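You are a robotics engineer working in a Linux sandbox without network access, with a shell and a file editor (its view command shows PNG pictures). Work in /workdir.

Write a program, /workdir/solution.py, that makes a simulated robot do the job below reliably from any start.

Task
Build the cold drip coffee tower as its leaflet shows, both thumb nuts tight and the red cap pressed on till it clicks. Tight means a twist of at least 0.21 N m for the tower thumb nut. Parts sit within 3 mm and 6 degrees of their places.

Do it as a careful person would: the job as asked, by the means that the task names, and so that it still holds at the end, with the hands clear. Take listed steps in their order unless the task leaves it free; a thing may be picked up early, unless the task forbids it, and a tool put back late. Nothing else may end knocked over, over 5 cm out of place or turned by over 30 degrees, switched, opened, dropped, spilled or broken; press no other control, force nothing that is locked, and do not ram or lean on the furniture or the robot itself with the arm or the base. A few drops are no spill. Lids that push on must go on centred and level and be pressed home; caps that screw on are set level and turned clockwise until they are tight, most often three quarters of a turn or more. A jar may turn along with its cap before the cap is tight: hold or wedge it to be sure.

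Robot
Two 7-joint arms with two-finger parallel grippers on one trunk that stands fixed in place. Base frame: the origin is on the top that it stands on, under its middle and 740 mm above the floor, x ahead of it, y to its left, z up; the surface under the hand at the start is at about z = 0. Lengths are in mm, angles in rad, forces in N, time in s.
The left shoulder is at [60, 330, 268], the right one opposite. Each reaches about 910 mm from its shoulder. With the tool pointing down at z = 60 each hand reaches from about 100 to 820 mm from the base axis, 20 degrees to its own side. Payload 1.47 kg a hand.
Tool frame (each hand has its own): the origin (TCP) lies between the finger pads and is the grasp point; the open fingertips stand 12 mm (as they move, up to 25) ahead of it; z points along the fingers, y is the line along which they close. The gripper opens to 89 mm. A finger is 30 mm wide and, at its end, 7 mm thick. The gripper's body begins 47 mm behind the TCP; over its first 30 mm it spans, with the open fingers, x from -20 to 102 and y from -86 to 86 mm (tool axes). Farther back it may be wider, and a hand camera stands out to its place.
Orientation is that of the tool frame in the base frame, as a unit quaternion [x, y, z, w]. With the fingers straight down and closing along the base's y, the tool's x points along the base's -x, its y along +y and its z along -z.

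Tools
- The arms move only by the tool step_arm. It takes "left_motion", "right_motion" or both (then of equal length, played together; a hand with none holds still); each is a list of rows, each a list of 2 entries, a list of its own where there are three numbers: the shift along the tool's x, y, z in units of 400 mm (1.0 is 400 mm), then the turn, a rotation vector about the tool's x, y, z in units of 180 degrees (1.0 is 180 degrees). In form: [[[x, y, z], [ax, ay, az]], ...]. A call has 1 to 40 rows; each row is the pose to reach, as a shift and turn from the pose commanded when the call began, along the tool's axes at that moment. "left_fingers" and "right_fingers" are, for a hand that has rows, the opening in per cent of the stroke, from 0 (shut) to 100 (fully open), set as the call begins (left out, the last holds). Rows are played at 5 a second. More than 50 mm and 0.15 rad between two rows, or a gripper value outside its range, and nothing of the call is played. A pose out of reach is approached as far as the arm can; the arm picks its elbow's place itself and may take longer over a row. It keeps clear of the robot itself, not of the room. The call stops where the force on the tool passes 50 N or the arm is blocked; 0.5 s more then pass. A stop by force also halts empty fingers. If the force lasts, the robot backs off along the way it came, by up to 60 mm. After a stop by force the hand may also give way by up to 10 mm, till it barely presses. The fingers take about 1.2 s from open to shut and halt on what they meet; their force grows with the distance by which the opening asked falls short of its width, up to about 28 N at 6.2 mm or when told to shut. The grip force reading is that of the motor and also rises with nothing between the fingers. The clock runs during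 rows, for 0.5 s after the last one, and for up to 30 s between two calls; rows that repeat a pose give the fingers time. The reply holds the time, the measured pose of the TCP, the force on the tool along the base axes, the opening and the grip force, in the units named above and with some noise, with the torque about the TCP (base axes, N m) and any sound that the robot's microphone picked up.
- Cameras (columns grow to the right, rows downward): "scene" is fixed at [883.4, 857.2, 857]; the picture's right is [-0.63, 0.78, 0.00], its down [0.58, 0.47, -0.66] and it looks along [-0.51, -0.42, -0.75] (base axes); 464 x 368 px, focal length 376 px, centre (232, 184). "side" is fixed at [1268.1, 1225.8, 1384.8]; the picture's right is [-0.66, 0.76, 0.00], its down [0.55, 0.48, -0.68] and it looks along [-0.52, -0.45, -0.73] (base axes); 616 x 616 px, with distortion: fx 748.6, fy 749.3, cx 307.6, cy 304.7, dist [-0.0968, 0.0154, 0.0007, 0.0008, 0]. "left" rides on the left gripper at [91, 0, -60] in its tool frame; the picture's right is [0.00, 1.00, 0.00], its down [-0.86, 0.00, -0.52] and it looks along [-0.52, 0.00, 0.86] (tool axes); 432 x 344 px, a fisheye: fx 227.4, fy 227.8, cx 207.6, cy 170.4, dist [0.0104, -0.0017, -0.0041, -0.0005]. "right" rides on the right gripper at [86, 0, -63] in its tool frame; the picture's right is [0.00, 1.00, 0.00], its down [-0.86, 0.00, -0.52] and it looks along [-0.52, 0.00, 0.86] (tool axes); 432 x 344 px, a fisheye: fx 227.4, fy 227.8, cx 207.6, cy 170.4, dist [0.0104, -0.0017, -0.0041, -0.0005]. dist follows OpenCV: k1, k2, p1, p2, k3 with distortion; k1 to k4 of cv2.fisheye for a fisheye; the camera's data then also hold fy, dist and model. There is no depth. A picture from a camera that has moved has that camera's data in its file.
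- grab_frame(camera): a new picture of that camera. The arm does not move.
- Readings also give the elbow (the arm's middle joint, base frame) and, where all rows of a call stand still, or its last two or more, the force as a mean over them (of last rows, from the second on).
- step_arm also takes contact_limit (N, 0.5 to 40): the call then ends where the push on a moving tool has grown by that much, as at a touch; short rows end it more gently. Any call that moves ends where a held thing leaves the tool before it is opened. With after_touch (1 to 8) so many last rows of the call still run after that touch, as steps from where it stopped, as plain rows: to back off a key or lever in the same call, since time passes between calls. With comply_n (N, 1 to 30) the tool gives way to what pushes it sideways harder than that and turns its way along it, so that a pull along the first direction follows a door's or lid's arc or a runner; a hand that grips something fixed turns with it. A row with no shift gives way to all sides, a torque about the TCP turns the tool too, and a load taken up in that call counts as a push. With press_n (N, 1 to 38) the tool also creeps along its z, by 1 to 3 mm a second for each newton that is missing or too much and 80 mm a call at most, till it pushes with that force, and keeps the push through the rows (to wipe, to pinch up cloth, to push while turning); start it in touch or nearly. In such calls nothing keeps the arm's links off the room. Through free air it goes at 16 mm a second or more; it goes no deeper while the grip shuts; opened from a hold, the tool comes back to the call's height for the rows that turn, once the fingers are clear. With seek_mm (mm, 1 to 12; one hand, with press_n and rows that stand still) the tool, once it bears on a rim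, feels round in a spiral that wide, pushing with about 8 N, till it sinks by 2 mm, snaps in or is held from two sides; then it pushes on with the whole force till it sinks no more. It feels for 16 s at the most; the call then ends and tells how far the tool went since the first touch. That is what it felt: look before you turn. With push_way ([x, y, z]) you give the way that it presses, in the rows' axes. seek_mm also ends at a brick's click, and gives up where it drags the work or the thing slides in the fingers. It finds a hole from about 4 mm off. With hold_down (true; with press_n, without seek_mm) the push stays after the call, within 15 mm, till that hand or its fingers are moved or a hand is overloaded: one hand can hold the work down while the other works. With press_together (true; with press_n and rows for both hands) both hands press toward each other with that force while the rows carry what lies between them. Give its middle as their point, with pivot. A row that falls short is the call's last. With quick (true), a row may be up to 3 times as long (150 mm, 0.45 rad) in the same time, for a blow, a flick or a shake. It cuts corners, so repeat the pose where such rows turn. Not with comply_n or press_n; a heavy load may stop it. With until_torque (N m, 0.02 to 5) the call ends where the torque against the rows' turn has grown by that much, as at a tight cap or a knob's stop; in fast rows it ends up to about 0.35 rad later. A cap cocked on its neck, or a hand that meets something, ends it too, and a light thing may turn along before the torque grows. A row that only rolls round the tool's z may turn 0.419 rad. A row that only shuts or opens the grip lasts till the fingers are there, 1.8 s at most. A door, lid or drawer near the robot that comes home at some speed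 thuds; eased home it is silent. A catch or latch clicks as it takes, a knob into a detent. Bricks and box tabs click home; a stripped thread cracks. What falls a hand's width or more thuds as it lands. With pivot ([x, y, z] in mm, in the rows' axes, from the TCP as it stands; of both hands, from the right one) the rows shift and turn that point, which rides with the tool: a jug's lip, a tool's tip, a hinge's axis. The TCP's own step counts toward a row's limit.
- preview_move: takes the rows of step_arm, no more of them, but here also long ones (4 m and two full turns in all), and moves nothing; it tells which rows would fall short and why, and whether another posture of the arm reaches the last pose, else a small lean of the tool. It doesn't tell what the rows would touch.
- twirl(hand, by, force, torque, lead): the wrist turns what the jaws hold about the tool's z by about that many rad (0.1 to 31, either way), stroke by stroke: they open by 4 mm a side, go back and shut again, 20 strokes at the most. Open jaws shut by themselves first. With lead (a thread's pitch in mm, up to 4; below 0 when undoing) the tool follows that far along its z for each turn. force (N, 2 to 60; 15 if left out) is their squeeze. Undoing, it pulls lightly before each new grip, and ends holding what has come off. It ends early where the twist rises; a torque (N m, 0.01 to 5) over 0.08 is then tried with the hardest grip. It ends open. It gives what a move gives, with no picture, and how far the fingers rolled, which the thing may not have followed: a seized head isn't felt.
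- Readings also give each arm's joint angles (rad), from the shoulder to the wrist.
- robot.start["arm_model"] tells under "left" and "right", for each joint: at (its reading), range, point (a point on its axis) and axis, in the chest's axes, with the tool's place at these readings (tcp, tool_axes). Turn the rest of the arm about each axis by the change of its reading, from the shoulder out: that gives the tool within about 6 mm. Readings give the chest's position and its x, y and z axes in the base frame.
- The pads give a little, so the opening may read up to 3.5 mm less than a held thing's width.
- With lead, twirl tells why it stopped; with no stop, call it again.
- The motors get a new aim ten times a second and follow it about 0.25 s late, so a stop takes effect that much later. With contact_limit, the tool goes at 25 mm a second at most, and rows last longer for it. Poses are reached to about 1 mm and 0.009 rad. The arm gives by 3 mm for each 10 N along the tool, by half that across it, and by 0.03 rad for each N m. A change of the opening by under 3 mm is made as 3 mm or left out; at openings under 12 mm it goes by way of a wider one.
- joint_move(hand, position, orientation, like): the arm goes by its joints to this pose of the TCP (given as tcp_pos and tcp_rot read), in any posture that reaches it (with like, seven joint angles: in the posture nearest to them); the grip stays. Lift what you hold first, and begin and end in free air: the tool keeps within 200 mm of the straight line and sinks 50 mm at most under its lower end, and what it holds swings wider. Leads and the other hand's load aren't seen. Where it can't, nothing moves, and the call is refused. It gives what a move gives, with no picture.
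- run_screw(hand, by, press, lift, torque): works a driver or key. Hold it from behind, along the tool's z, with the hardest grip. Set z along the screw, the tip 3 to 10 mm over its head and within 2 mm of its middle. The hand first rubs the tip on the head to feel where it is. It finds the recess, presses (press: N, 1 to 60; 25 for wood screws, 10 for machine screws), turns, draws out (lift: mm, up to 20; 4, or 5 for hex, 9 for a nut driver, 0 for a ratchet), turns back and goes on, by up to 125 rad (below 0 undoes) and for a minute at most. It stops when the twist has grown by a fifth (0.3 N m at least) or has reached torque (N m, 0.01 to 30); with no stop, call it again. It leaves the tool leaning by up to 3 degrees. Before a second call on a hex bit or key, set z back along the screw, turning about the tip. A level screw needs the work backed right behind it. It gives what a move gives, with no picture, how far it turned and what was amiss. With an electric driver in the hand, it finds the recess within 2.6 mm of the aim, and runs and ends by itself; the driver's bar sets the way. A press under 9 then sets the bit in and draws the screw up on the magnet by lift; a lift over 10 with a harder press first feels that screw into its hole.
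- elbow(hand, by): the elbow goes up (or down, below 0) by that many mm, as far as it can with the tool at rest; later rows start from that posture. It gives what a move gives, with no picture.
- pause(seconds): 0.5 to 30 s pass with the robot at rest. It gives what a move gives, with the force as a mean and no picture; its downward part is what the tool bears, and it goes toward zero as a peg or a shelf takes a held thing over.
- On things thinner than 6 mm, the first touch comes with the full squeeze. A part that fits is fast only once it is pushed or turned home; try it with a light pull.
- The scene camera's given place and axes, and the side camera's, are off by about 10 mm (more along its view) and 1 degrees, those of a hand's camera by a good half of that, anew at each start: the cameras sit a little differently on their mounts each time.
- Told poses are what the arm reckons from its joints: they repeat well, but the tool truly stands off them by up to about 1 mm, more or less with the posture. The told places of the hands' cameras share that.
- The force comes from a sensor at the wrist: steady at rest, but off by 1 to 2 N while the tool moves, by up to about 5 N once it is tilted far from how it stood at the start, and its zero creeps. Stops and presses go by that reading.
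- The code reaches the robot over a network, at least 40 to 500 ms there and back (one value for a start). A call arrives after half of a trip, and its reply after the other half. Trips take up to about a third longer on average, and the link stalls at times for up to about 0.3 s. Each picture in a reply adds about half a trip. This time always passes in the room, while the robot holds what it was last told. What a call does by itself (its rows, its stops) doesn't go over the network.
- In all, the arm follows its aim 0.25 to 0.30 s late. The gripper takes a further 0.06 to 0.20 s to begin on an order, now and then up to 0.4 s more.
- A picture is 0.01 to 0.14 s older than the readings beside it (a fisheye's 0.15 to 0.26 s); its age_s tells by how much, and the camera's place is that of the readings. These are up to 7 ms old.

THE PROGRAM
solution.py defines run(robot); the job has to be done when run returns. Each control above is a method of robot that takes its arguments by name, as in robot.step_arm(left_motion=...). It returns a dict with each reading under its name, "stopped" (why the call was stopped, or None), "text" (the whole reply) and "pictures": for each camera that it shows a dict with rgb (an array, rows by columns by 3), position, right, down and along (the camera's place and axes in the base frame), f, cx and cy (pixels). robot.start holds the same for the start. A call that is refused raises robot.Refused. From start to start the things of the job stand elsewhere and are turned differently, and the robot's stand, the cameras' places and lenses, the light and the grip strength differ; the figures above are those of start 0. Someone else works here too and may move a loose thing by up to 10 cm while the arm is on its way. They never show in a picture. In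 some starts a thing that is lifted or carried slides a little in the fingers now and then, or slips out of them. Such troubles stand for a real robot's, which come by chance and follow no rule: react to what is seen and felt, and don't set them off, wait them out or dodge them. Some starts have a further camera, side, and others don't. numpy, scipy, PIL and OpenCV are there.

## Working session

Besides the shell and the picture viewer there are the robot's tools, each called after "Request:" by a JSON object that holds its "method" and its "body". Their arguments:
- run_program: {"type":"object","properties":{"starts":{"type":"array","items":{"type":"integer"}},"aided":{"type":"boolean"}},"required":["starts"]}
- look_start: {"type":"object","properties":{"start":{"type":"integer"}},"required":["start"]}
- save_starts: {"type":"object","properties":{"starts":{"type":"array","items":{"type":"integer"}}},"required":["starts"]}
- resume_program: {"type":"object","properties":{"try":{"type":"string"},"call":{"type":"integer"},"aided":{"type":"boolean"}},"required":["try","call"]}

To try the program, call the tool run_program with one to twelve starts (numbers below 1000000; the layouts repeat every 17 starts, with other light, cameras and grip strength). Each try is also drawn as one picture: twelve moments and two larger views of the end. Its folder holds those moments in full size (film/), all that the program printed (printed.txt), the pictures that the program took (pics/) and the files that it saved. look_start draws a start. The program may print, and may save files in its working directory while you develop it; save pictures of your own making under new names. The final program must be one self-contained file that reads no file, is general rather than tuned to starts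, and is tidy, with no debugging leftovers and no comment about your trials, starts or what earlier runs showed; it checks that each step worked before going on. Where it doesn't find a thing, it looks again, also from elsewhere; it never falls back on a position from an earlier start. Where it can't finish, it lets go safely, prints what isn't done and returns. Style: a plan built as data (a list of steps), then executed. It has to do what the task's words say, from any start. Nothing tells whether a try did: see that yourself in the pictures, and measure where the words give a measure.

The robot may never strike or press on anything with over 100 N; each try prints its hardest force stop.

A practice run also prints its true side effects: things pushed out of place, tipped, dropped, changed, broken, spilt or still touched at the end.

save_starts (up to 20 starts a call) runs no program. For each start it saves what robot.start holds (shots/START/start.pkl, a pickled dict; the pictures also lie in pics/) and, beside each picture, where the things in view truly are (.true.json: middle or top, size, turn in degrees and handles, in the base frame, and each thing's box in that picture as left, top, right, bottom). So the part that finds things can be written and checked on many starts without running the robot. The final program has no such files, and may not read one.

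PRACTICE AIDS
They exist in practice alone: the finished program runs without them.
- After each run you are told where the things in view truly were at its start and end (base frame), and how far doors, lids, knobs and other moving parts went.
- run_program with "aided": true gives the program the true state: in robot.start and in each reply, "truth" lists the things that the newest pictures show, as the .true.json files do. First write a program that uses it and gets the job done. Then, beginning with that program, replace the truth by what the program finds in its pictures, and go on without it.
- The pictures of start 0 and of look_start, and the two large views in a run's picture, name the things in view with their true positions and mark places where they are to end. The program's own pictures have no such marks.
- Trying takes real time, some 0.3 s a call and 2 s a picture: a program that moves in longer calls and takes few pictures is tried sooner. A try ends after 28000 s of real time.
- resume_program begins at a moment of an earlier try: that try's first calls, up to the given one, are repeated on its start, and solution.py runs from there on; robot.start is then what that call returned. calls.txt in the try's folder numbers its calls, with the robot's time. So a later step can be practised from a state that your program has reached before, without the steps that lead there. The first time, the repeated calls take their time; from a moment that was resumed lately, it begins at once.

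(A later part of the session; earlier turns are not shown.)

```bash
cd /workdir/dev; cat src/30_see.py src/40_space.py
```

```text
# ---------------------------------------------------------------- pictures and edge fitting

@dataclass(eq=False)
class Thing:
    kind: str
    pose: Pose

    @property
    def shape(self):
        return SHAPES[self.kind]


@dataclass(eq=False)
class Mount:
    """How a camera sits on its hand, or in the room."""
    pose: Pose


def told_pose(picture):
    axes = np.stack([picture[key] for key in ("right", "down", "along")], 1)
    return Pose(np.array(picture["position"], float), Rotation.from_matrix(axes).as_matrix())


class View:
    """A picture; pose is that of the hand that carries the camera, and opening that of its fingers."""

    def __init__(self, picture, mount, pose=ORIGIN, opening=None):
        self.mount, self.pose, self.opening = mount, pose, opening
        self.lens = {key: value for key, value in picture.items() if key != "rgb"}
        self.rgb = np.asarray(picture["rgb"], np.float32)
        self.size = np.array(self.rgb.shape[1::-1])
        mix = np.array([[0.33, 1.1, 0.7], [0.45, -1.1, 0.7], [0.22, 0.0, -1.4]], np.float32)
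        self.tones = cv2.GaussianBlur(self.rgb @ mix / np.percentile(self.rgb, 70), (0, 0), 0.6)

    @property
    def camera(self):
        return self.pose @ self.mount.pose

    def project(self, points):
        x, y, z = np.moveaxis(self.camera.inv()(points), -1, 0)
        lens, k = self.lens, self.lens.get("dist", np.zeros(5))
        if lens.get("model") == "fisheye":
            r = np.hypot(x, y) + 1e-9
            theta = np.arctan2(r, z)
            scale = theta * np.polyval([*k[3::-1], 1], theta ** 2) / r
            u, v = x * scale, y * scale
            wild = theta > 1.06
        else:
            x, y = x / np.maximum(z, 1), y / np.maximum(z, 1)
            r2 = x ** 2 + y ** 2
            scale = np.polyval([k[4], k[1], k[0], 1], r2)
            u = x * scale + 2 * k[2] * x * y + k[3] * (r2 + 2 * x ** 2)
            v = y * scale + 2 * k[3] * x * y + k[2] * (r2 + 2 * y ** 2)
            wild = r2 > 2.5
        return np.stack([lens["f"] * u + lens["cx"] + 1e4 * wild, lens.get("fy", lens["f"]) * v + lens["cy"]], -1)

    def inside(self, pixels, border=2):
        return ((pixels >= border) & (pixels <= self.size - 1 - border)).all(-1)

    def hidden(self, points, things):
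        eye = self.camera.p
        solids = [(thing.shape, thing.pose) for thing in things]
        if self.opening is not None:
            solids.append((hand_shape(self.opening), self.pose))
        hidden = np.zeros(len(points), bool)
        for shape, pose in solids:
            back = pose.inv()
            hidden |= blocked(shape, back(points), back(eye))
        return hidden


def sample(image, pixels, smooth=cv2.INTER_LINEAR):
    flat = pixels.reshape(-1, 2).astype(np.float32)
    padded = np.resize(flat, (len(flat) // 1024 + 1, 1024, 2))
    values = cv2.remap(image, padded, None, smooth, borderMode=cv2.BORDER_REPLICATE)
    return values.reshape(-1, *image.shape[2:])[:len(flat)].reshape(*pixels.shape[:-1], *image.shape[2:])


@dataclass
class Edges:
    """The visible edge points of one thing in one view, and where the picture shows them."""
    view: View
    thing: Thing
    points: np.ndarray
    normals: np.ndarray
    numbers: np.ndarray
    sorts: np.ndarray
    found: np.ndarray = None
    weights: np.ndarray = None

    def pixels(self, shift=0.0):
        return self.view.project(self.thing.pose(self.points) + shift)

    def contrast(self, pixels):
        def tones(across):
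            return sample(self.view.tones, pixels + across * self.normals)

        step = np.linalg.norm(tones(0.7) - tones(-0.7), axis=-1)
        if not (self.sorts == BAND).any():
            return step
        ridge = 2 * tones(0)[..., 0] - tones(1.5)[..., 0] - tones(-1.5)[..., 0]
        return np.where(self.sorts == BAND, np.maximum(ridge, 0), step)

    def search(self, span):
        """Finds, across each edge point, the nearest clear step in the picture."""
        pixels, offsets = self.pixels(), np.arange(-span - 0.5, span + 0.6, 0.5)
        steps = self.contrast(pixels + offsets[:, None, None] * self.normals)
        before, middle, after = steps[:-2], steps[1:-1], steps[2:]
        merit = middle * ((middle > before) & (middle >= after)) / (1 + (offsets[1:-1, None] / (0.6 * span)) ** 2)
        best, each = merit.argmax(0), np.arange(len(pixels))
        before, middle, after = before[best, each], middle[best, each], after[best, each]
        offset = offsets[1:-1][best] + 0.25 * (after - before) / np.maximum(2 * middle - before - after, 1e-6)
        self.found = pixels + np.clip(offset, -span, span)[:, None] * self.normals
        self.weights = (merit[best, each] > 0) * middle ** 2 / (middle ** 2 + 0.08 ** 2) * np.where(self.sorts, 1, 0.5)
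        return self

    def misses(self, shift=0.0):
        return ((self.pixels(shift) - self.found) * self.normals).sum(-1)


def edges_of(view, thing, others=(), every=2.0):
    eye = thing.pose.inv()(view.camera.p)
    points, along, numbers, sorts = edge_points(thing.shape, eye, every * np.linalg.norm(eye) / view.lens["f"])
    placed = thing.pose(points)
    pixels = view.project(placed)
    run = view.project(thing.pose(points + 0.5 * along)) - pixels
    keep = view.inside(pixels, 4)
    keep[keep] = ~view.hidden(placed[keep], [thing, *(other for other in others if other is not thing)])
    return Edges(view, thing, points[keep], unit(run[keep, ::-1] * [1, -1]), numbers[keep], sorts[keep])


def nudged(pose, step):
    """A pose shifted along, and turned about, its own axes."""
    return pose @ Pose(np.asarray(step[:3], float), turn(step[3:]))


def adjust(edges, spreads, homes, cut):
    """One robust least-squares step. spreads: how far the pose of each thing, mount or view may stray from home."""
    slots = {key: np.arange(6 * k, 6 * k + 6) for k, key in enumerate(spreads)}
    prior = 1 / np.maximum(np.concatenate(list(spreads.values())), 1e-6) ** 2
    strays = [homes[key].inv() @ key.pose for key in spreads]
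    normal, pull = np.diag(prior), prior * np.concatenate([np.r_[s.p, turn_of(s.R)] for s in strays])
    for e in edges:
        miss, placed = e.misses(), e.thing.pose(e.points)
        slope = (e.misses(0.05 * np.eye(3)[:, None]) - miss).T / 0.05
        movers = [(key, frame, sign) for key, frame, sign in
                  ((e.thing, e.thing.pose, 1), (e.view.mount, e.view.camera, -1), (e.view, e.view.pose, -1)) if key in slots]
        jacobian = np.hstack([sign * np.hstack([slope @ frame.R, np.cross(placed - frame.p, slope) @ frame.R])
                              for _, frame, sign in movers])
        slot = np.concatenate([slots[key] for key, _, _ in movers])
        weight = e.weights * np.maximum(1 - (miss / cut) ** 2, 0) ** 2 / 1.5 ** 2
        normal[np.ix_(slot, slot)] += jacobian.T @ (weight[:, None] * jacobian)
        pull[slot] += jacobian.T @ (weight * miss)
    step = -np.linalg.solve(normal, pull)
    for key, slot in slots.items():
        key.pose = nudged(key.pose, step[slot])
    return normal


def fit(pairs, spreads, others=(), spans=(4, 2.5, 1.5, 1.5), homes=None):
    """Moves things (and camera mounts) until their edges lie on those of the pictures; pairs are (view, thing)."""
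    homes = {key: key.pose for key in spreads} | (homes or {})
    for span in spans:
        edges = [e.search(span) for e in (edges_of(view, thing, others) for view, thing in pairs) if len(e.points) > 5]
        for cut in (1.5 * span, span, 0.8 * span):
            adjust(edges, spreads, homes, cut)
    return edges


# ---------------------------------------------------------------- free space and paths

FAR = 60.0
LINK_MARGIN = 18.0
TRAVEL_MARGIN = 18.0
JOINT_COST = np.array([1.0, 1.2, 0.8, 0.8, 0.6, 0.6, 0.25])


def block(x, y, z0, z1, radius=0.0, half=(0.0, 0.0), yaw=0.0, skin=0.0):
    """An upright box with rounded corners: a cylinder if it has no sides, a ball if it is all skin."""
    return [x, y, np.cos(yaw), np.sin(yaw), *half, radius, z0, z1, skin]


def ball_blocks(balls, extra=0.0):
    return [block(x, y, z, z, skin=r + extra) for x, y, z, r in balls]


def thing_balls(thing):
    """Balls that cover a part, in its own axes."""
    balls = []
    for x, z0, z1, _, radius in thing.shape.tubes:
        layers = int(np.ceil((z1 - z0) / 12))
        half = (z1 - z0) / layers / 2
        for z in z0 + half * (2 * np.arange(layers) + 1):
            if radius < 16:
                balls.append((x, 0, z, np.hypot(radius, half)))
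            else:
                balls += [(*([x, 0, z] + (radius - 7) * heading(a)), 10) for a in np.arange(10) * np.pi / 5]
    return np.array(balls + [(*np.mean(box, 0), 14) for box in thing.shape.boxes])


def thing_blocks(thing):
    pose = thing.pose
    if pose.tilt > 0.1:
        balls = thing_balls(thing)
        return ball_blocks(np.column_stack([pose(balls[:, :3]), balls[:, 3]]))
    z = pose.p[2]
    blocks = [block(*pose([x, 0, 0])[:2], z + z0, z + z1, radius) for x, z0, z1, _, radius in thing.shape.tubes]
    return blocks + [block(*pose(np.add(low, high) / 2)[:2], z + low[2], z + high[2], 0, np.subtract(high, low)[:2] / 2,
                           pose.yaw) for low, high in thing.shape.boxes]


def distances(points, blocks):
    x, y, cos, sin, half_u, half_v, radius, z0, z1, skin = blocks.T
    dx, dy, z = points[..., :1] - x, points[..., 1:2] - y, points[..., 2:3]
    u, v = np.abs(dx * cos + dy * sin) - half_u, np.abs(dy * cos - dx * sin) - half_v
    side = np.hypot(np.maximum(u, 0), np.maximum(v, 0)) + np.minimum(np.maximum(u, v), 0) - radius
    height = np.maximum(z - z1, z0 - z)
    return np.hypot(np.maximum(side, 0), np.maximum(height, 0)) + np.minimum(np.maximum(side, height), 0) - skin


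def gaps(balls, blocks):
    """For each set of balls, its least distance from the blocks (FAR at most)."""
    balls, blocks = np.asarray(balls, np.float32), np.asarray(blocks, np.float32).reshape(-1, 10)
    middle = balls[..., :3].mean(-2, keepdims=True)
    extent = (np.linalg.norm(balls[..., :3] - middle, axis=-1) + balls[..., 3]).max(-1)
    near = (distances(middle, blocks)[:, 0] < extent[:, None] + FAR).any(0)
    return (distances(balls, blocks[near]) - balls[..., 3:]).min((-2, -1), initial=FAR)


def hand_gaps(poses, balls, blocks):
    return gaps([np.column_stack([pose(balls[:, :3]), balls[:, 3]]) for pose in poses], blocks)


class Space:
    """The joint angles at which one arm, with its hand as given, is clear of the blocks and of itself."""

    def __init__(self, chain, hand, blocks, margin=TRAVEL_MARGIN):
        self.chain, self.hand, self.margin = chain, hand, margin
        x, y, z = chain.shoulder
        self.blocks = np.array(blocks)
        self.column = np.array([block(x, y, 0, 25, 66), block(x, y, 25, z, 52)])

    def spare(self, q):
        """By how many mm each posture is clear beyond the margins."""
        links, hand = self.chain.balls(np.atleast_2d(q), self.hand)
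        inner, outer = links[:, :10], np.concatenate([links[:, -4:], hand[:, hand[0, :, 3] > 6]], 1)
        apart = np.linalg.norm(inner[:, :, None, :3] - outer[:, None, :, :3], axis=-1)
        own = np.minimum((apart - inner[:, :, None, 3] - outer[:, None, :, 3]).min((1, 2)), gaps(outer, self.column))
        return np.minimum.reduce([gaps(links[:, 2:], self.blocks) - LINK_MARGIN, own - LINK_MARGIN,
                                  gaps(hand, self.blocks) - self.margin])

    def passes(self, a, b, floor=0.0):
        count = int(np.abs(b - a) @ [600, 600, 400, 500, 300, 300, 110] / 22) + 2
        q = np.linspace(a, b, count)
        return all(self.spare(q[k::4]).min(initial=0) >= floor for k in (2, 0, 1, 3))

    def path(self, start, goal, tries=500):
        """Waypoints from start to goal: two trees are grown until they meet, then corners are cut."""
        floor = min(self.spare([start, goal]).min() - 1, 0)
        if self.passes(start, goal, floor):
            return [start, goal]
        dice = np.random.default_rng(0)
        trees = [[start]], [[goal]]
        for attempt in range(tries):
            near, far = trees[attempt % 2], trees[1 - attempt % 2]
            aim = start + dice.random() * (goal - start) + dice.normal(size=7) * dice.uniform(0.2, 1.0)
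            stem = min(near, key=lambda way: np.abs(way[-1] - aim) @ JOINT_COST)
            step = aim - stem[-1]
            node = stem[-1] + step * min(1, dice.uniform(0.2, 1.2) / np.linalg.norm(step))
            if self.chain.slack(node) < 0.1 or self.spare(node)[0] < 0 or not self.passes(stem[-1], node, floor):
                continue
            near.append(stem + [node])
            other = min(far, key=lambda way: np.abs(way[-1] - node) @ JOINT_COST)
            if self.passes(node, other[-1], floor):
                way = near[-1] + other[::-1]
                return self.shortened(way[::-1] if attempt % 2 else way, floor)
        return None

    def shortened(self, way, floor):
        for _ in range(3):
            k = 1
            while k < len(way) - 1:
                before, after = way[k - 1], way[k + 1]
                if self.passes(before, after, floor):
                    del way[k]
                    continue
                nearer = (2 * way[k] + before + after) / 4
                if self.spare(nearer)[0] > 0 and self.passes(before, nearer, floor) and self.passes(nearer, after, floor):
                    way[k] = nearer
                k += 1
        return way
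```

```bash
cd /workdir/dev; cat src/50_arm.py src/55_bench.py probe_build.py cal3.py mk.py S.py rec.py viz.py
```

```text
# ---------------------------------------------------------------- the arms

class Link:
    """The robot's controls and its latest readings."""

    def __init__(self, robot):
        self.robot, self.reading = robot, robot.start

    def call(self, control, **arguments):
        try:
            reply = getattr(self.robot, control)(**arguments)
        except self.robot.Refused as refusal:
            raise Trouble(f"{control} was refused: {refusal}") from refusal
        if "left_tcp_pos" in reply:
            self.reading = reply
        return reply


class Arm:
    def __init__(self, link, side):
        start = link.robot.start
        chest = Pose(np.array(start["chest position"], float))
        self.link, self.side = link, side
        self.mount = Mount(self.tool.inv() @ told_pose(start["pictures"][side]))
        self.chain = Chain(start["arm_model"][side], chest)
        self.load, self.hold = None, None

    def read(self, name):
        return np.array(self.link.reading[f"{self.side}_{name}"], float)

    @property
    def q(self):
        return self.read("joint angles")

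    @property
    def tool(self):
        return Pose(self.read("tcp_pos"), Rotation.from_quat(self.read("tcp_rot")).as_matrix())

    @property
    def opening(self):
        return float(self.read("opening"))

    def hand(self, opening=None):
        """Balls of the hand and of what it holds, in tool axes."""
        balls = hand_balls(self.opening if opening is None else opening)
        if self.load is None:
            return balls
        held = thing_balls(self.load)
        return np.vstack([balls, np.column_stack([self.hold(held[:, :3]), held[:, 3]])])

    def glide(self, goal, opening=None, step=40.0, rest=0, **options):
        """Moves the tool along a straight line; tells why it stopped short, or None."""
        tool = self.tool
        shift, swing = tool.R.T @ (goal.p - tool.p), turn_of(tool.R.T @ goal.R)
        count = int(np.clip(max(np.linalg.norm(shift) / step, np.linalg.norm(swing) / 0.14), 0, 39 - rest)) + 1
        shares = [*np.arange(1, count + 1) / count, *[1] * rest]
        options[f"{self.side}_motion"] = [[list(s * shift / 400), list(s * swing / np.pi)] for s in shares]
        if opening is not None:
            options[f"{self.side}_fingers"] = float(np.clip(100 * opening / WIDEST, 0, 100))
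        stopped = self.link.call("step_arm", **options)["stopped"]
        if self.load:
            self.load.pose = self.tool @ self.hold
        return stopped

    def move(self, goal, **options):
        """A glide that is to meet nothing."""
        stopped = self.glide(goal, **options)
        if stopped or np.linalg.norm(self.tool.p - goal.p) > 6:
            raise Trouble(f"the {self.side} hand did not get where it was sent: {stopped}")

    def fingers(self, opening):
        self.glide(self.tool, opening, rest=2 + int(abs(opening - self.opening) / 14))

    def swing(self, way):
        """Follows waypoints of joint angles, in legs short enough to keep to the straight line between them."""
        for a, b in zip(way, way[1:]):
            legs = int(np.abs(b - a) @ JOINT_COST / 1.2) + 1
            for q in np.linspace(a, b, legs + 1)[1:]:
                pose = self.chain.pose(q)
                reply = self.link.call("joint_move", hand=self.side, position=list(pose.p), like=list(q),
                                       orientation=list(Rotation.from_matrix(pose.R).as_quat()))
                if self.load:
                    self.load.pose = self.tool @ self.hold
                if reply["stopped"] or np.abs(self.q - q) @ JOINT_COST > 0.35:
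                    raise Trouble(f"the {self.side} arm left its path: {reply['stopped']}")

    def look(self):
        picture = self.link.call("grab_frame", camera=self.side)["pictures"][self.side]
        return View(picture, self.mount, self.tool, self.opening)


# ---------------------------------------------------------------- the bench: where things are and how a hand gets there

LOOSE_TOP = 92.0
TABLE = block(0, 0, -100, 0, half=(3000, 3000))
TRUNK = [block(0, 0, 0, 60, 55), block(-35, 0, 60, 135, 10, (70, 45))] + [
    block(22 - 0.245 * z, 0, z, z, skin=32) for z in range(140, 1000, 30)]


class Bench:
    def __init__(self, robot):
        self.link = Link(robot)
        self.arms = [Arm(self.link, side) for side in HANDS]
        self.things, self.fixtures = [], []

    def other(self, arm):
        return self.arms[arm is self.arms[0]]

    def blocks(self, arm, without=()):
        """All that an arm is to keep clear of, but for the table."""
        other = self.other(arm)
        x, y, z = other.chain.shoulder
        links, hand = other.chain.balls(other.q[None], other.hand())
        blocks = TRUNK + self.fixtures + [block(x, y, 0, z, 64)]
        blocks += ball_blocks(links[0], 15) + ball_blocks(hand[0][hand[0, :, 3] > 6], 25)
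        for thing in self.things:
            if thing not in without and thing is not arm.load and thing is not other.load:
                blocks += thing_blocks(thing)
        return blocks

    def travel_blocks(self, arm):
        """Travel goes over the height of the loose parts, wherever these may be."""
        return self.blocks(arm) + [block(0, 0, -100, LOOSE_TOP, half=(3000, 3000))]

    def headroom(self, pose, hand, blocks):
        """How far a hand has to rise from a pose to be free to travel."""
        rises = np.arange(0, 420, 10.0)
        free = hand_gaps([pose.raised(dz) for dz in rises], hand, blocks) >= TRAVEL_MARGIN + 3
        return rises[free.argmax()] if free.any() else None

    def rise(self, arm):
        dz = self.headroom(arm.tool, arm.hand(), self.travel_blocks(arm))
        if dz:
            arm.move(arm.tool.raised(dz))

    def travel(self, arm, q):
        way = Space(arm.chain, arm.hand(), self.travel_blocks(arm)).path(arm.q, q)
        if way is None:
            raise Trouble(f"no free path for the {arm.side} arm")
        arm.swing(way)

    def approaches(self, arm, goals, bare, laden, without=(), least=2.5):
        """Ways to come straight down to one of the goals, the best first: (posture above it, goal).

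        goals: (cost, tool pose). bare: the hand's balls near the goal. laden: those with the part that it carries.
        """
        blocks, high = self.blocks(arm, without), self.travel_blocks(arm)
        low_space, high_space = Space(arm.chain, bare, blocks, least), Space(arm.chain, laden, high)
        options = []
        for cost, goal in goals:
            gap = hand_gaps([goal.raised(dz) for dz in range(0, 240, 12)], bare, blocks).min()
            if gap < least or hand_gaps([goal], bare, [TABLE])[0] < 1:
                continue
            dz = self.headroom(goal, laden, high)
            if dz is None:
                continue
            postures, swivels = arm.chain.solve(goal.raised(dz))
            if len(postures):
                spare = high_space.spare(postures)
                costs = (cost + 8 / gap + 0.5 * np.abs(swivels) + 0.1 * np.abs(postures - arm.q) @ JOINT_COST
                         + 0.1 / (arm.chain.slack(postures) + 0.05) + 1.5 / (np.maximum(spare, 0) + 3))
                options += [(c, q, goal, dz) for c, q, s in zip(costs, postures, spare) if s >= 0]
        for _, q, goal, dz in sorted(options, key=lambda option: option[0])[:150]:
            down = arm.chain.follow(q, [goal.raised(z) for z in np.linspace(dz, -4, int(dz / 30) + 2)])
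            if down is not None and arm.chain.slack(down).min() > 0.07 and low_space.spare(down).min() > -6:
                yield q, goal


@dataclass(frozen=True)
class Grip:
    width: float
    tips: float
GRIPS = {"carafe": Grip(58, 26), "shelf": Grip(74, 3), "cup": Grip(48.4, 33), "sieve": Grip(11.2, 51), "spreader": Grip(52, 6.5),
 "sleeve": Grip(22, 52), "nut": Grip(30, 6.5), "jar": Grip(58.4, 40), "valve": Grip(7.8, 67), "lid": Grip(58, 8.5), "cap": Grip(21.4, 4)}
PLAN=[("carafe",0,20,23),("shelf",0,100,212),("cup",0,86,112),("sieve",0,92,140),("spreader",0,135,156),("sleeve",-70,112,212),("sleeve",70,112,212),
 ("shelf",0,178,212),("nut",-70,190,212),("nut",70,190,212),("jar",0,172,190),("valve",0,175,240),("lid",0,233,263),("cap",0,252,263)]
YAWS=np.radians(np.arange(0,360,10))
def run(robot):
    robot=Rec(robot)
    try: go(robot)
    finally: robot.dump()
def tru(robot,kind,near):
    T=[r for n,k,r in robot.log if 'truth' in r][-1]['truth']
    T=[t for t in T if t['name'].endswith(kind)]
    if not T: return None
    t=min(T,key=lambda t:np.linalg.norm(np.array(t['centre'])-near)); return t['centre'][:2],t['foot_top_z'],t['yaw'],t['tilt']
def go(robot):
    np.set_printoptions(precision=2, suppress=True, linewidth=200)
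    B=Bench(robot); L,R=B.arms; link=B.link
    def say(tag,a=L):
        r=link.reading; print('   ',tag,'t',r['time_s'],'p',a.tool.p,'F',a.read('contact_force'),'M',a.read('moment'),'open',a.opening,a.read('gripper_force'),'|',r['stopped'],'|',[l for l in r['text'].split('\n') if not l.startswith(('left_','right_','chest','time_s','right j','left j'))],flush=True)
    B.things=[Thing(t['name'].split()[-1],upright(*t['centre'][:2],0,np.radians(t['yaw']))) for t in robot.start['truth'] if 'leaflet' not in t['name']]
    B.fixtures=[block(-230-500,0,0,2000,half=(500,3000)),block(60,660,0,265,half=(230,130),yaw=1.6)]
    base=[t for t in B.things if t.kind=='base'][0]; placed=[base]
    for a in B.arms: a.move(Pose(np.array([*a.tool.p[:2],400.]),a.tool.R))
    def goto(a,pose):
        q,s=a.chain.solve(pose); sp=Space(a.chain,a.hand(),B.travel_blocks(a)).spare(q)
        B.travel(a,q[np.argmin(np.abs(s)+0.1*np.abs(q-a.q)@JOINT_COST+100*(sp<0))])
    goto(R,Pose(np.array([330,-480,420.]),fingers_down(0)))
    V=[]
    for yaw in (2.4,0.8,-0.8,-2.4):
        goto(L,Pose(base.pose.p+[0,0,270]+10*heading(yaw),fingers_down(yaw))); link.call('pause',seconds=0.5); V.append(L.look())
    good=[t for t in B.things if t.kind in ('base','shelf','nut','lid','cap','spreader','sleeve')]
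    sp={t:np.array([1,1,0,0,0,0.02*(t.kind in('shelf','base'))]) for t in good}; sp[L.mount]=np.array([5,5,5,.01,.01,.01])
    E=fit([(v,t) for v in V for t in good],sp,B.things,spans=(8,6,4,2.5,1.5,1.5))
    print('mount',L.mount.pose.p,np.degrees(turn_of(L.mount.pose.R)),'base',base.pose.p,np.degrees(base.pose.yaw),np.median(np.abs(np.concatenate([e.misses() for e in E]))))
    for kind,x,seat,entry in PLAN:
        g=GRIPS[kind]; part=[t for t in B.things if t.kind==kind and t not in placed][0]
        print('==',kind,part.pose.p,'call',len(robot.log),flush=True)
        wide=min(WIDEST,g.width+22); zt=g.tips+fingertip(g.width)
        free=np.array([30,30,0,0,0,0.3*(kind=='shelf')])
        offs=np.radians([40,-40,140,-140]) if kind=='shelf' else YAWS
        goals=[(0,Pose(part.pose.p+zt*UP,fingers_down(part.pose.yaw+o))) for o in offs]
        q,goal=next(B.approaches(L,goals,hand_balls(wide),hand_balls(wide),[part]))
        B.travel(L,q)
        for k in range(4):
            top=max(t[2] for t in part.shape.tubes)
            goal=Pose(part.pose.p+zt*UP,goal.R)
            L.move(goal.raised(top-g.tips+15),opening=wide,rest=3)
            v=L.look(); tt=tru(robot,kind,part.pose.p)
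            if np.linalg.norm(tt[0]-part.pose.p[:2])<6: break
            print('MOVED',tt); part.pose=upright(*tt[0],0,np.radians(tt[2])); B.rise(L); L.move(Pose(np.array([*part.pose.p[:2],L.tool.p[2]]),L.tool.R))
        fit([(v,part)],{part:free},B.things); print('    seen',part.pose.p,np.degrees(part.pose.yaw),'truth',tt)
        goal=Pose(part.pose.p+zt*UP,goal.R)
        L.move(goal,step=15,rest=1); L.fingers(0); say('shut')
        v=L.look(); fit([(v,part)],{part:free},B.things); L.load,L.hold=part,L.tool.inv()@part.pose
        print('    hold',L.hold.p,'truth',tru(robot,kind,part.pose.p))
        L.move(L.tool.raised(10),step=10); B.rise(L); say('lifted')
        # place
        rel=g.width+8 if kind!='shelf' else 84
        def target():
            return base.pose@upright(x,0,seat)
        def tool_for(yaw):
            t=target(); 
            if kind=='shelf': return Pose(t.p,spin(UP,t.yaw+yaw))@L.hold.inv()
            Rt=fingers_down(t.yaw+yaw); return Pose(t.p-Rt@L.hold.p,Rt)
        yaws=[0,np.pi] if kind=='shelf' else YAWS
        goals=[(0,tool_for(y)) for y in yaws]
        q,goal=next(B.approaches(L,goals,hand_balls(rel),L.hand()))
        yaw=[y for y,(c,gl) in zip(yaws,goals) if gl is goal][0]
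        B.travel(L,q); print('    yaw on tower',np.degrees(wrap(np.arctan2(goal.R[1,0],goal.R[0,0])-base.pose.yaw)),'q',L.q)
        L.move(tool_for(yaw).raised(entry-seat+12),rest=2); say('over')
        v=L.look(); b0=base.pose; p0=part.pose
        fit([(v,base)],{base:np.array([3,3,0.5,0,0,0.03])},B.things)
        fit([(v,part)],{part:np.array([2,2,1,0.03,0.03,0.03*(kind=='shelf')])},B.things)
        d=L.tool.R.T@(part.pose.p-p0.p)
        print('    base',base.pose.p,np.degrees(base.pose.yaw),'moved',base.pose.p-b0.p,'truth',tru(robot,'base',base.pose.p)); print('    in hand change',d,np.degrees(L.tool.R.T@turn_of(part.pose.R@p0.R.T)),'truth',tru(robot,kind,part.pose.p))
        base.pose=upright(*base.pose.p[:2],0,base.pose.yaw)
        L.move(tool_for(yaw).raised(entry-seat+4),step=5,rest=1); say('aligned'); print('    miss',L.tool.p-tool_for(yaw).p)
        print('    CALL',len(robot.log))
        st=L.glide(tool_for(yaw).raised(max(entry-seat-10,-4)),step=1.5,contact_limit=4); say('entry')
        if not st and entry-seat>18: st=L.glide(tool_for(yaw).raised(6),step=5,contact_limit=5); say('slide')
        if not st: st=L.glide(tool_for(yaw).raised(-6),step=1,contact_limit=4); say('seat')
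        print('    foot',part.pose.p[2],'seat',seat); L.look(); print('    truth',tru(robot,kind,part.pose.p))
        if kind=='nut':
            print('    CALL',len(robot.log))
            for k in range(6):
                link.call('twirl',hand='left',by=31,force=20,torque=0.3,lead=1.5); say('twirl'); L.look(); print('    truth',tru(robot,kind,part.pose.p))
                if link.reading['stopped'] or 'twist' in link.reading['text']: break
        elif kind=='cap':
            print('    CALL',len(robot.log))
            L.glide(L.tool,rest=12,press_n=25); say('press'); L.look(); print('    truth',tru(robot,kind,part.pose.p))
        elif part.pose.p[2]>seat+8:
            L.glide(L.tool,rest=8,press_n=6,seek_mm=4); say('seek'); L.look(); print('    truth',tru(robot,kind,part.pose.p))
            st=L.glide(L.tool.raised(seat-part.pose.p[2]-4),step=3,contact_limit=5); say('seat'); print('    foot',part.pose.p[2],'seat',seat)
        L.load=None; L.fingers(rel); part.pose=target(); placed.append(part); say('open')
        L.move(L.tool.raised(25),step=10,rest=1); L.look(); print('    END truth',tru(robot,kind,part.pose.p),'want',part.pose.p); B.rise(L)
        robot.dump()
from cal2 import *
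import copy
def finger_edges(v):
    w=copy.copy(v); w.pose=ORIGIN
    P,D,N,S=edge_points(FINGER_EDGES,v.mount.pose.p,1.0)
    run=w.project(P+.5*D)-w.project(P)
    return Edges(w,Thing('cap',ORIGIN),P,unit(run[:,::-1]*[1,-1]),N,np.ones(len(P),int))
def calib(VL,M,T,fingers=True,slack=.4,kinds=None,spans=(10,8,6,4,2.5,1.5,1.5),prior=30,show_=False):
    M.pose=M.home
    for v in VL: v.pose=v.tool
    T=[Thing(t.kind,t.pose) for t in T]; use=[t for t in T if kinds is None or t.kind in kinds]; home={t:t.pose for t in T}
    sp={t:np.array([prior,prior,0.3,0,0,0.1*(t.kind in('shelf','base'))]) for t in use}; sp[M]=np.array([6,6,6,.012,.012,.012])
    for v in VL: sp[v]=np.array([1,1,1,.003,.003,.003])*slack
    homes={k:k.pose for k in sp}
    if fingers:
        for span in (20,14,9,6,3):
            E=[finger_edges(v).search(span) for v in VL if v.opening>88]
            for cut in (1.5*span,span,.8*span): adjust(E,{M:sp[M]},homes,cut)
    for span in spans:
        E=[e.search(span) for e in (edges_of(v,t,T) for v in VL for t in use if np.linalg.norm(t.pose.p-v.camera.p)<520) if len(e.points)>10]
        F=[finger_edges(v).search(min(span,4)) for v in VL if v.opening>88]
        for cut in (1.5*span,span,0.8*span): N=adjust(E+F*fingers,sp,homes,cut)
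    k=list(sp).index(M); sd=np.sqrt(np.diag(np.linalg.inv(N))[6*k:6*k+6])
    print('mount',M.pose.p,np.degrees(turn_of(R0.T@M.pose.R)),'sd',sd[:3],np.degrees(sd[3:]),'finger res',np.median([[np.median(e.misses()[e.numbers==n]) for n in range(8)] for e in [finger_edges(v).search(4) for v in VL if v.opening>88]],0))
    if show_: print([(t.kind,t.pose.p-home[t].p) for t in use])
    return T
if __name__=='__main__':
  for run,n in (('007_start13',4),('005_start14',5)):
    V,M,log=log_views(f'/workdir/runs/{run}/log.pkl'); V=[v for v in V if v.hand=='left']; T=truth_things(log[0][2]['truth']); print(run,M['left'].home.p)
    for f in (False,True):
        calib(V[:n],M['left'],T,f); calib(V[:n+1],M['left'],T,f)
    calib(V[:n+1],M['left'],T,True,show_=True)
"""solution.py = src parts + dev additions"""
import sys,glob
src=''.join(open(f).read() for f in sorted(glob.glob('/workdir/dev/src/*.py')))
for f in sys.argv[1:]: src+='\n\n'+open('/workdir/dev/'+f).read()
open('/workdir/solution.py','w').write(src)
compile(src,'s','exec')
"""loads the source parts as one module"""
import glob,sys,types
src=''.join(open(f).read() for f in sorted(glob.glob('/workdir/dev/src/*.py')))
open('/workdir/dev/sol.py','w').write(src)
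sys.path.insert(0,'/workdir/dev')
from sol import *
import sol, pickle
np.set_printoptions(precision=2, suppress=True, linewidth=200)
def start(i): return pickle.load(open(f'/workdir/shots/{i}/start.pkl','rb'))
def chains(s): 
    ch=Pose(np.array(s['chest position']),np.eye(3))
    return {h:Chain(s['arm_model'][h],ch) for h in HANDS}
class Rec:
    """development recorder"""
    def __init__(s, robot):
        s._r=robot; s.start=robot.start; s.Refused=robot.Refused; s.log=[('start',{},robot.start)]
    def __getattr__(s,name):
        f=getattr(s._r,name)
        def g(**kw):
            r=f(**kw); s.log.append((name,kw,r)); return r
        return g
    def dump(s):
        import pickle; pickle.dump(s.log,open('log.pkl','wb'))
from S import *
from mont import mont
def show(edges,k=4,pad=10,box=None,gamma=0.75,label=''):
    if not isinstance(edges,list): edges=[edges]
    v=edges[0].view; P=np.vstack([e.pixels() for e in edges])
    lo=np.maximum(P.min(0)-pad,0).astype(int); hi=np.minimum(P.max(0)+pad,v.size).astype(int)
    if box: k=min(box/(hi-lo))
    im=(255*(v.rgb[lo[1]:hi[1],lo[0]:hi[0],::-1]/255)**gamma).astype(np.uint8); im=cv2.resize(im,None,fx=k,fy=k,interpolation=cv2.INTER_CUBIC)
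    for e in edges:
        for p,o in zip(e.pixels(),e.sorts): cv2.circle(im,tuple((((p-lo+.5)*k-.5)*16).astype(int)),16,[(255,0,255),(0,255,0),(0,0,255)][o],-1,cv2.LINE_AA,4)
    cv2.putText(im,label,(3,14),0,0.5,(0,255,255))
    return im
def truth_things(T):
    return [Thing(t['name'].split()[-1],upright(*t['centre'][:2],t['foot_top_z'][0],np.radians(t['yaw']))) for t in T if 'leaflet' not in t['name']]
def tool_of(r,h): return Pose(np.array(r[h+'_tcp_pos']),Rotation.from_quat(r[h+'_tcp_rot']).as_matrix())
def log_views(path):
    log=pickle.load(open(path,'rb')); out=[]; last=None; s=log[0][2]; M={h:Mount(tool_of(s,h).inv()@told_pose(s['pictures'][h])) for h in HANDS}
    for h in HANDS: M[h].home=M[h].pose
    for k,(n,kw,r) in enumerate(log):
        if 'left_tcp_pos' in r: last=r
        if n=='grab_frame' and kw['camera'] in HANDS:
            h=kw['camera']
            v=View(r['pictures'][h],M[h],tool_of(last,h),last[h+'_opening']); v.tool=v.pose; v.hand=h; v.truth=r.get('truth'); v.k=k; v.reading=last; out.append(v)
    return out,M,log
```

```bash
cd /workdir; ls start0/pics runs/007_start13 runs/007_start13/pics | head -80; cat runs/007_start13/printed.txt | head -60; cat dev/mont.py dev/truth.py; ls v
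```

```text
runs/007_start13:
calls.txt
film
film.png
log.pkl
pics
printed.txt
solution.py

runs/007_start13/pics:
000_left.json
000_left.png
000_right.json
000_right.png
000_scene.json
000_scene.png
000_side.json
000_side.png
011_left.json
011_left.png
014_left.json
014_left.png
018_left.json
018_left.png
022_left.json
022_left.png
028_left.json
028_left.png
032_left.json
032_left.png
042_left.json
042_left.png
045_left.json
045_left.png
049_left.json
049_left.png
059_left.json
059_left.png
063_left.json
063_left.png
071_left.json
071_left.png
075_left.json
075_left.png
078_left.json
078_left.png
082_left.json
082_left.png
087_left.json
087_left.png
091_left.json
091_left.png

start0/pics:
000_left.json
000_left.png
000_right.json
000_right.png
000_scene.json
000_scene.png
000_side.json
000_side.png
mount [3.49 2.15 6.67] [0.74 0.31 0.58] base [405.95 297.33   0.  ] -90.14851836843347 0.3448772588569779
== carafe [ 394. -118.    0.] call 19
    seen [ 393.43 -116.72    0.  ] 157.0 truth ([394.0, -118.0], [0.0, 66.0], 157.0, 0)
    shut t 37.5 p [ 393.3 -116.4   47.4] F [ 0.  -0.5  0.3] M [0.05 0.   0.  ] open 57.9 26.9 | None | []
    hold [-0.4   0.45 47.41] truth ([393.0, -118.0], [0.0, 66.0], 157.0, 0)
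    lifted t 40.1 p [ 392.4 -116.5  167.2] F [ 0.1  0.  -0.7] M [-0.01  0.03 -0.01] open 57.9 27.7 | None | []
    yaw on tower 40.00000000000001 q [ 0.1  -0.34 -0.01  2.56 -0.    0.91 -0.78]
    over t 49.6 p [405.3 297.1  82.4] F [-0.1  0.3 -0.6] M [-0.04 -0.01  0.  ] open 57.6 27.5 | None | []
    base [405.69 297.2   -0.47] -90.2597666638766 moved [-0.26 -0.13 -0.47] truth ([406.0, 297.0], [0.0, 212.0], -90.0, 0)
    in hand change [ 0.29  0.21 -0.79] [-0.21 -0.64 -0.01] truth ([406.0, 296.0], [34.0, 100.0], -174.0, 0)
    aligned t 52.1 p [406.8 297.1  74.2] F [ 0.  -0.1 -0.5] M [ 0.01  0.   -0.01] open 57.6 27.0 | None | []
    miss [ 0.51 -0.08  6.79]
    CALL 36
    entry t 54.0 p [406.3 297.3  68.5] F [-0.3  0.3  0.6] M [-0.05  0.06 -0.03] open 57.6 27.3 | stopped in row 7 (left hand): the force on the tool changed by as much as was asked; the commanded pose now lies on the row's line, as far along as the tool got | ["stopped in row 7 (left hand): the force on the tool changed by as much as was asked; the commanded pose now lies on the row's line, as far along as the tool got"]
    foot 21.094847935027026 seat 20
    truth ([407.0, 296.0], [20.0, 86.0], -175.0, 0)
    open t 55.6 p [406.3 297.3  68.5] F [0.2 0.  0. ] M [ 0.    0.02 -0.02] open 66.0 0.1 | None | []
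    END truth ([407.0, 296.0], [20.0, 86.0], -175.0, 0) want [405.69 297.2   20.  ]
== shelf [193.25  48.19   0.  ] call 42
    seen [193.64  49.76   0.  ] -116.12259929317136 truth ([195.0, 49.0], [0.0, 12.0], -116.0, 0)
    shut t 74.2 p [192.5  50.4  19.9] F [-0.1  0.3  0.8] M [-0.05  0.06 -0.02] open 73.5 27.6 | None | []
    hold [ 0.73  1.24 19.91] truth ([193.0, 49.0], [0.0, 12.0], -116.0, 0)
    lifted t 77.0 p [192.4  50.3 150.6] F [-0.1  0.2 -0.1] M [-0.03 -0.02 -0.01] open 73.5 27.6 | None | []
    yaw on tower 39.84671665080549 q [ 0.1  -0.43 -0.01  2.34  0.    1.25 -0.78]
    over t 84.0 p [406.8 299.1 244.1] F [ 0.3 -0.1 -0.1] M [0.02 0.04 0.01] open 73.5 27.1 | None | []
    base [406.64 297.37  -0.23] -90.14202099121883 moved [ 0.95  0.17 -0.23] truth ([406.0, 297.0], [0.0, 212.0], -90.0, 0)
    in hand change [ 1.08 -0.71 -1.4 ] [ 0.07 -0.37  0.07] truth ([408.0, 297.0], [224.0, 237.0], -90.0, 0)
    aligned t 85.6 p [407.6 299.1 235.8] F [0. 0. 0.] M [ 0.   -0.01  0.  ] open 73.5 27.2 | None | []
    miss [  0.34   0.33 115.9 ]
    CALL 60
    entry t 87.5 p [408.  298.4 231.8] F [-0.2 -0.2  0.8] M [-0.02  0.01  0.  ] open 73.5 27.5 | stopped in row 6 (left hand): the force on the tool changed by as much as was asked; the commanded pose now lies on the row's line, as far along as the tool got | ["stopped in row 6 (left hand): the force on the tool changed by as much as was asked; the commanded pose now lies on the row's line, as far along as the tool got"]
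    foot 211.90772566676432 seat 100
    truth ([409.0, 296.0], [212.0, 224.0], -90.0, 0)
    seek t 91.2 p [407.2 299.8 223.1] F [ 0.3 -0.1  0.9] M [ 0.02  0.04 -0.04] open 73.2 27.0 | stopped in row 9 (left hand): it sank and bears again, or is held from two sides; the commanded pose is now the measured one | ['the left tool went since the first touch: [-0.8, 1.2, -8.7]', 'stopped in row 9 (left hand): it sank and bears again, or is held from two sides; the commanded pose is now the measured one']
    truth ([408.0, 298.0], [189.0, 230.0], -88.0, 10)
    seat t 92.6 p [407.7 300.  222.4] F [1. 0. 0.] M [-0.01  0.06 -0.07] open 73.2 26.9 | stopped in row 3 (left hand): the force on the tool changed by as much as was asked; the commanded pose now lies on the row's line, as far along as the tool got | ["stopped in row 3 (left hand): the force on the tool changed by as much as was asked; the commanded pose now lies on the row's line, as far along as the tool got"]
    foot 202.5146150598967 seat 100
    open t 94.3 p [407.7 300.  222.3] F [ 0.3 -0.4  0.2] M [0.06 0.04 0.  ] open 84.3 0.0 | None | []
    END truth ([409.0, 299.0], [184.0, 227.0], -88.0, 11) want [406.64 297.37 100.  ]
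== cup [476. 131.   0.] call 68
    seen [475.73 132.19   0.  ] 8.0 truth ([476.0, 131.0], [0.0, 54.0], 8.0, 0)
    shut t 105.0 p [475.3 132.5  55.7] F [-0.1  0.   0.4] M [ 0.01 -0.03  0.  ] open 48.0 27.1 | None | []
    hold [ 0.31  0.79 55.7 ] truth ([475.0, 130.0], [0.0, 54.0], 8.0, 0)
    lifted t 107.8 p [475.8 132.8 186.4] F [ 0.   0.1 -0.5] M [-0.01  0.01  0.  ] open 48.0 27.6 | None | []
    yaw on tower 30.000000000000018 q [ 0.1  -0.39 -0.01  2.47  0.01  1.04 -0.96]
Traceback (most recent call last):
  File "solution.py", line 888, in run
    try: go(robot)
         ~~^^^^^^^
  File "solution.py", line 950, in go
    L.move(tool_for(yaw).raised(entry-seat+12),rest=2); say('over')
    ~~~~~~^^^^^^^^^^^^^^^^^^^^^^^^^^^^^^^^^^^^^^^^^^^^
  File "solution.py", line 762, in move
    raise Trouble(f"the {self.side} hand did not get where it was sent: {stopped}")
<run_path>.Trouble: the left hand did not get where it was sent: stopped in row 3 (left hand): the force on the tool passed its limit at 57 N (the readings are from after the stop); the commanded pose is now the measured one
import cv2, numpy as np, sys
def mont(files, out='/workdir/v/a.png', cols=4, s=1.0, flip=False, crop=None, gamma=1.0):
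    ims=[]
    for f in files:
        im=cv2.imread(f) if isinstance(f,str) else f
        if flip: im=im[::-1,::-1]
        if crop: im=im[crop[1]:crop[3],crop[0]:crop[2]]
        if gamma!=1: im=(255*(im/255.)**gamma).astype(np.uint8)
        im=cv2.resize(im,None,fx=s,fy=s,interpolation=cv2.INTER_CUBIC)
        if isinstance(f,str): cv2.putText(im,f.split('/')[-1][:-4],(4,14),0,0.5,(0,255,255),1)
        ims.append(im)
    h=max(i.shape[0] for i in ims); w=max(i.shape[1] for i in ims)
    ims=[np.pad(i,((0,h-i.shape[0]),(0,w-i.shape[1]),(0,0))) for i in ims]
    while len(ims)%cols: ims.append(np.zeros_like(ims[0]))
    cv2.imwrite(out,np.vstack([np.hstack(ims[k:k+cols]) for k in range(0,len(ims),cols)]))
import json,glob
def truth(i):
    out={}
    for c in ['scene','side','left','right']:
        try: t=json.load(open(f'/workdir/shots/{i}/pics/000_{c}.true.json'))
        except FileNotFoundError: continue
        for th in t['things']:
            out[(th['name'],tuple(th['centre']))]=th
    return list(out.values())
if __name__=='__main__':
    import numpy as np
    from collections import defaultdict
    D=defaultdict(list)
    for i in range(17):
        T=truth(i)
        P=np.array([t['centre'][:2] for t in T])
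        d=np.linalg.norm(P[:,None]-P[None],axis=2)+1e4*np.eye(len(P))
        a,b=np.unravel_index(d.argmin(),d.shape)
        print(i,len(T),'mind',round(d.min()),T[a]['name'],T[b]['name'])
        for t in T: D[t['name']].append((i,t['centre'],t['yaw'],t['size']))
    for k,v in D.items():
        print(k,set(tuple(x[3]) for x in v))
        print('   ',' '.join(f"{x[0]}:({x[1][0]:.0f},{x[1][1]:.0f}"+(f",{x[2]:.0f})" if k in('drip tower base','tower shelf') else ')') for x in v))
a.png
b.png
c.png
side0.png
side1.png
side2.png
```

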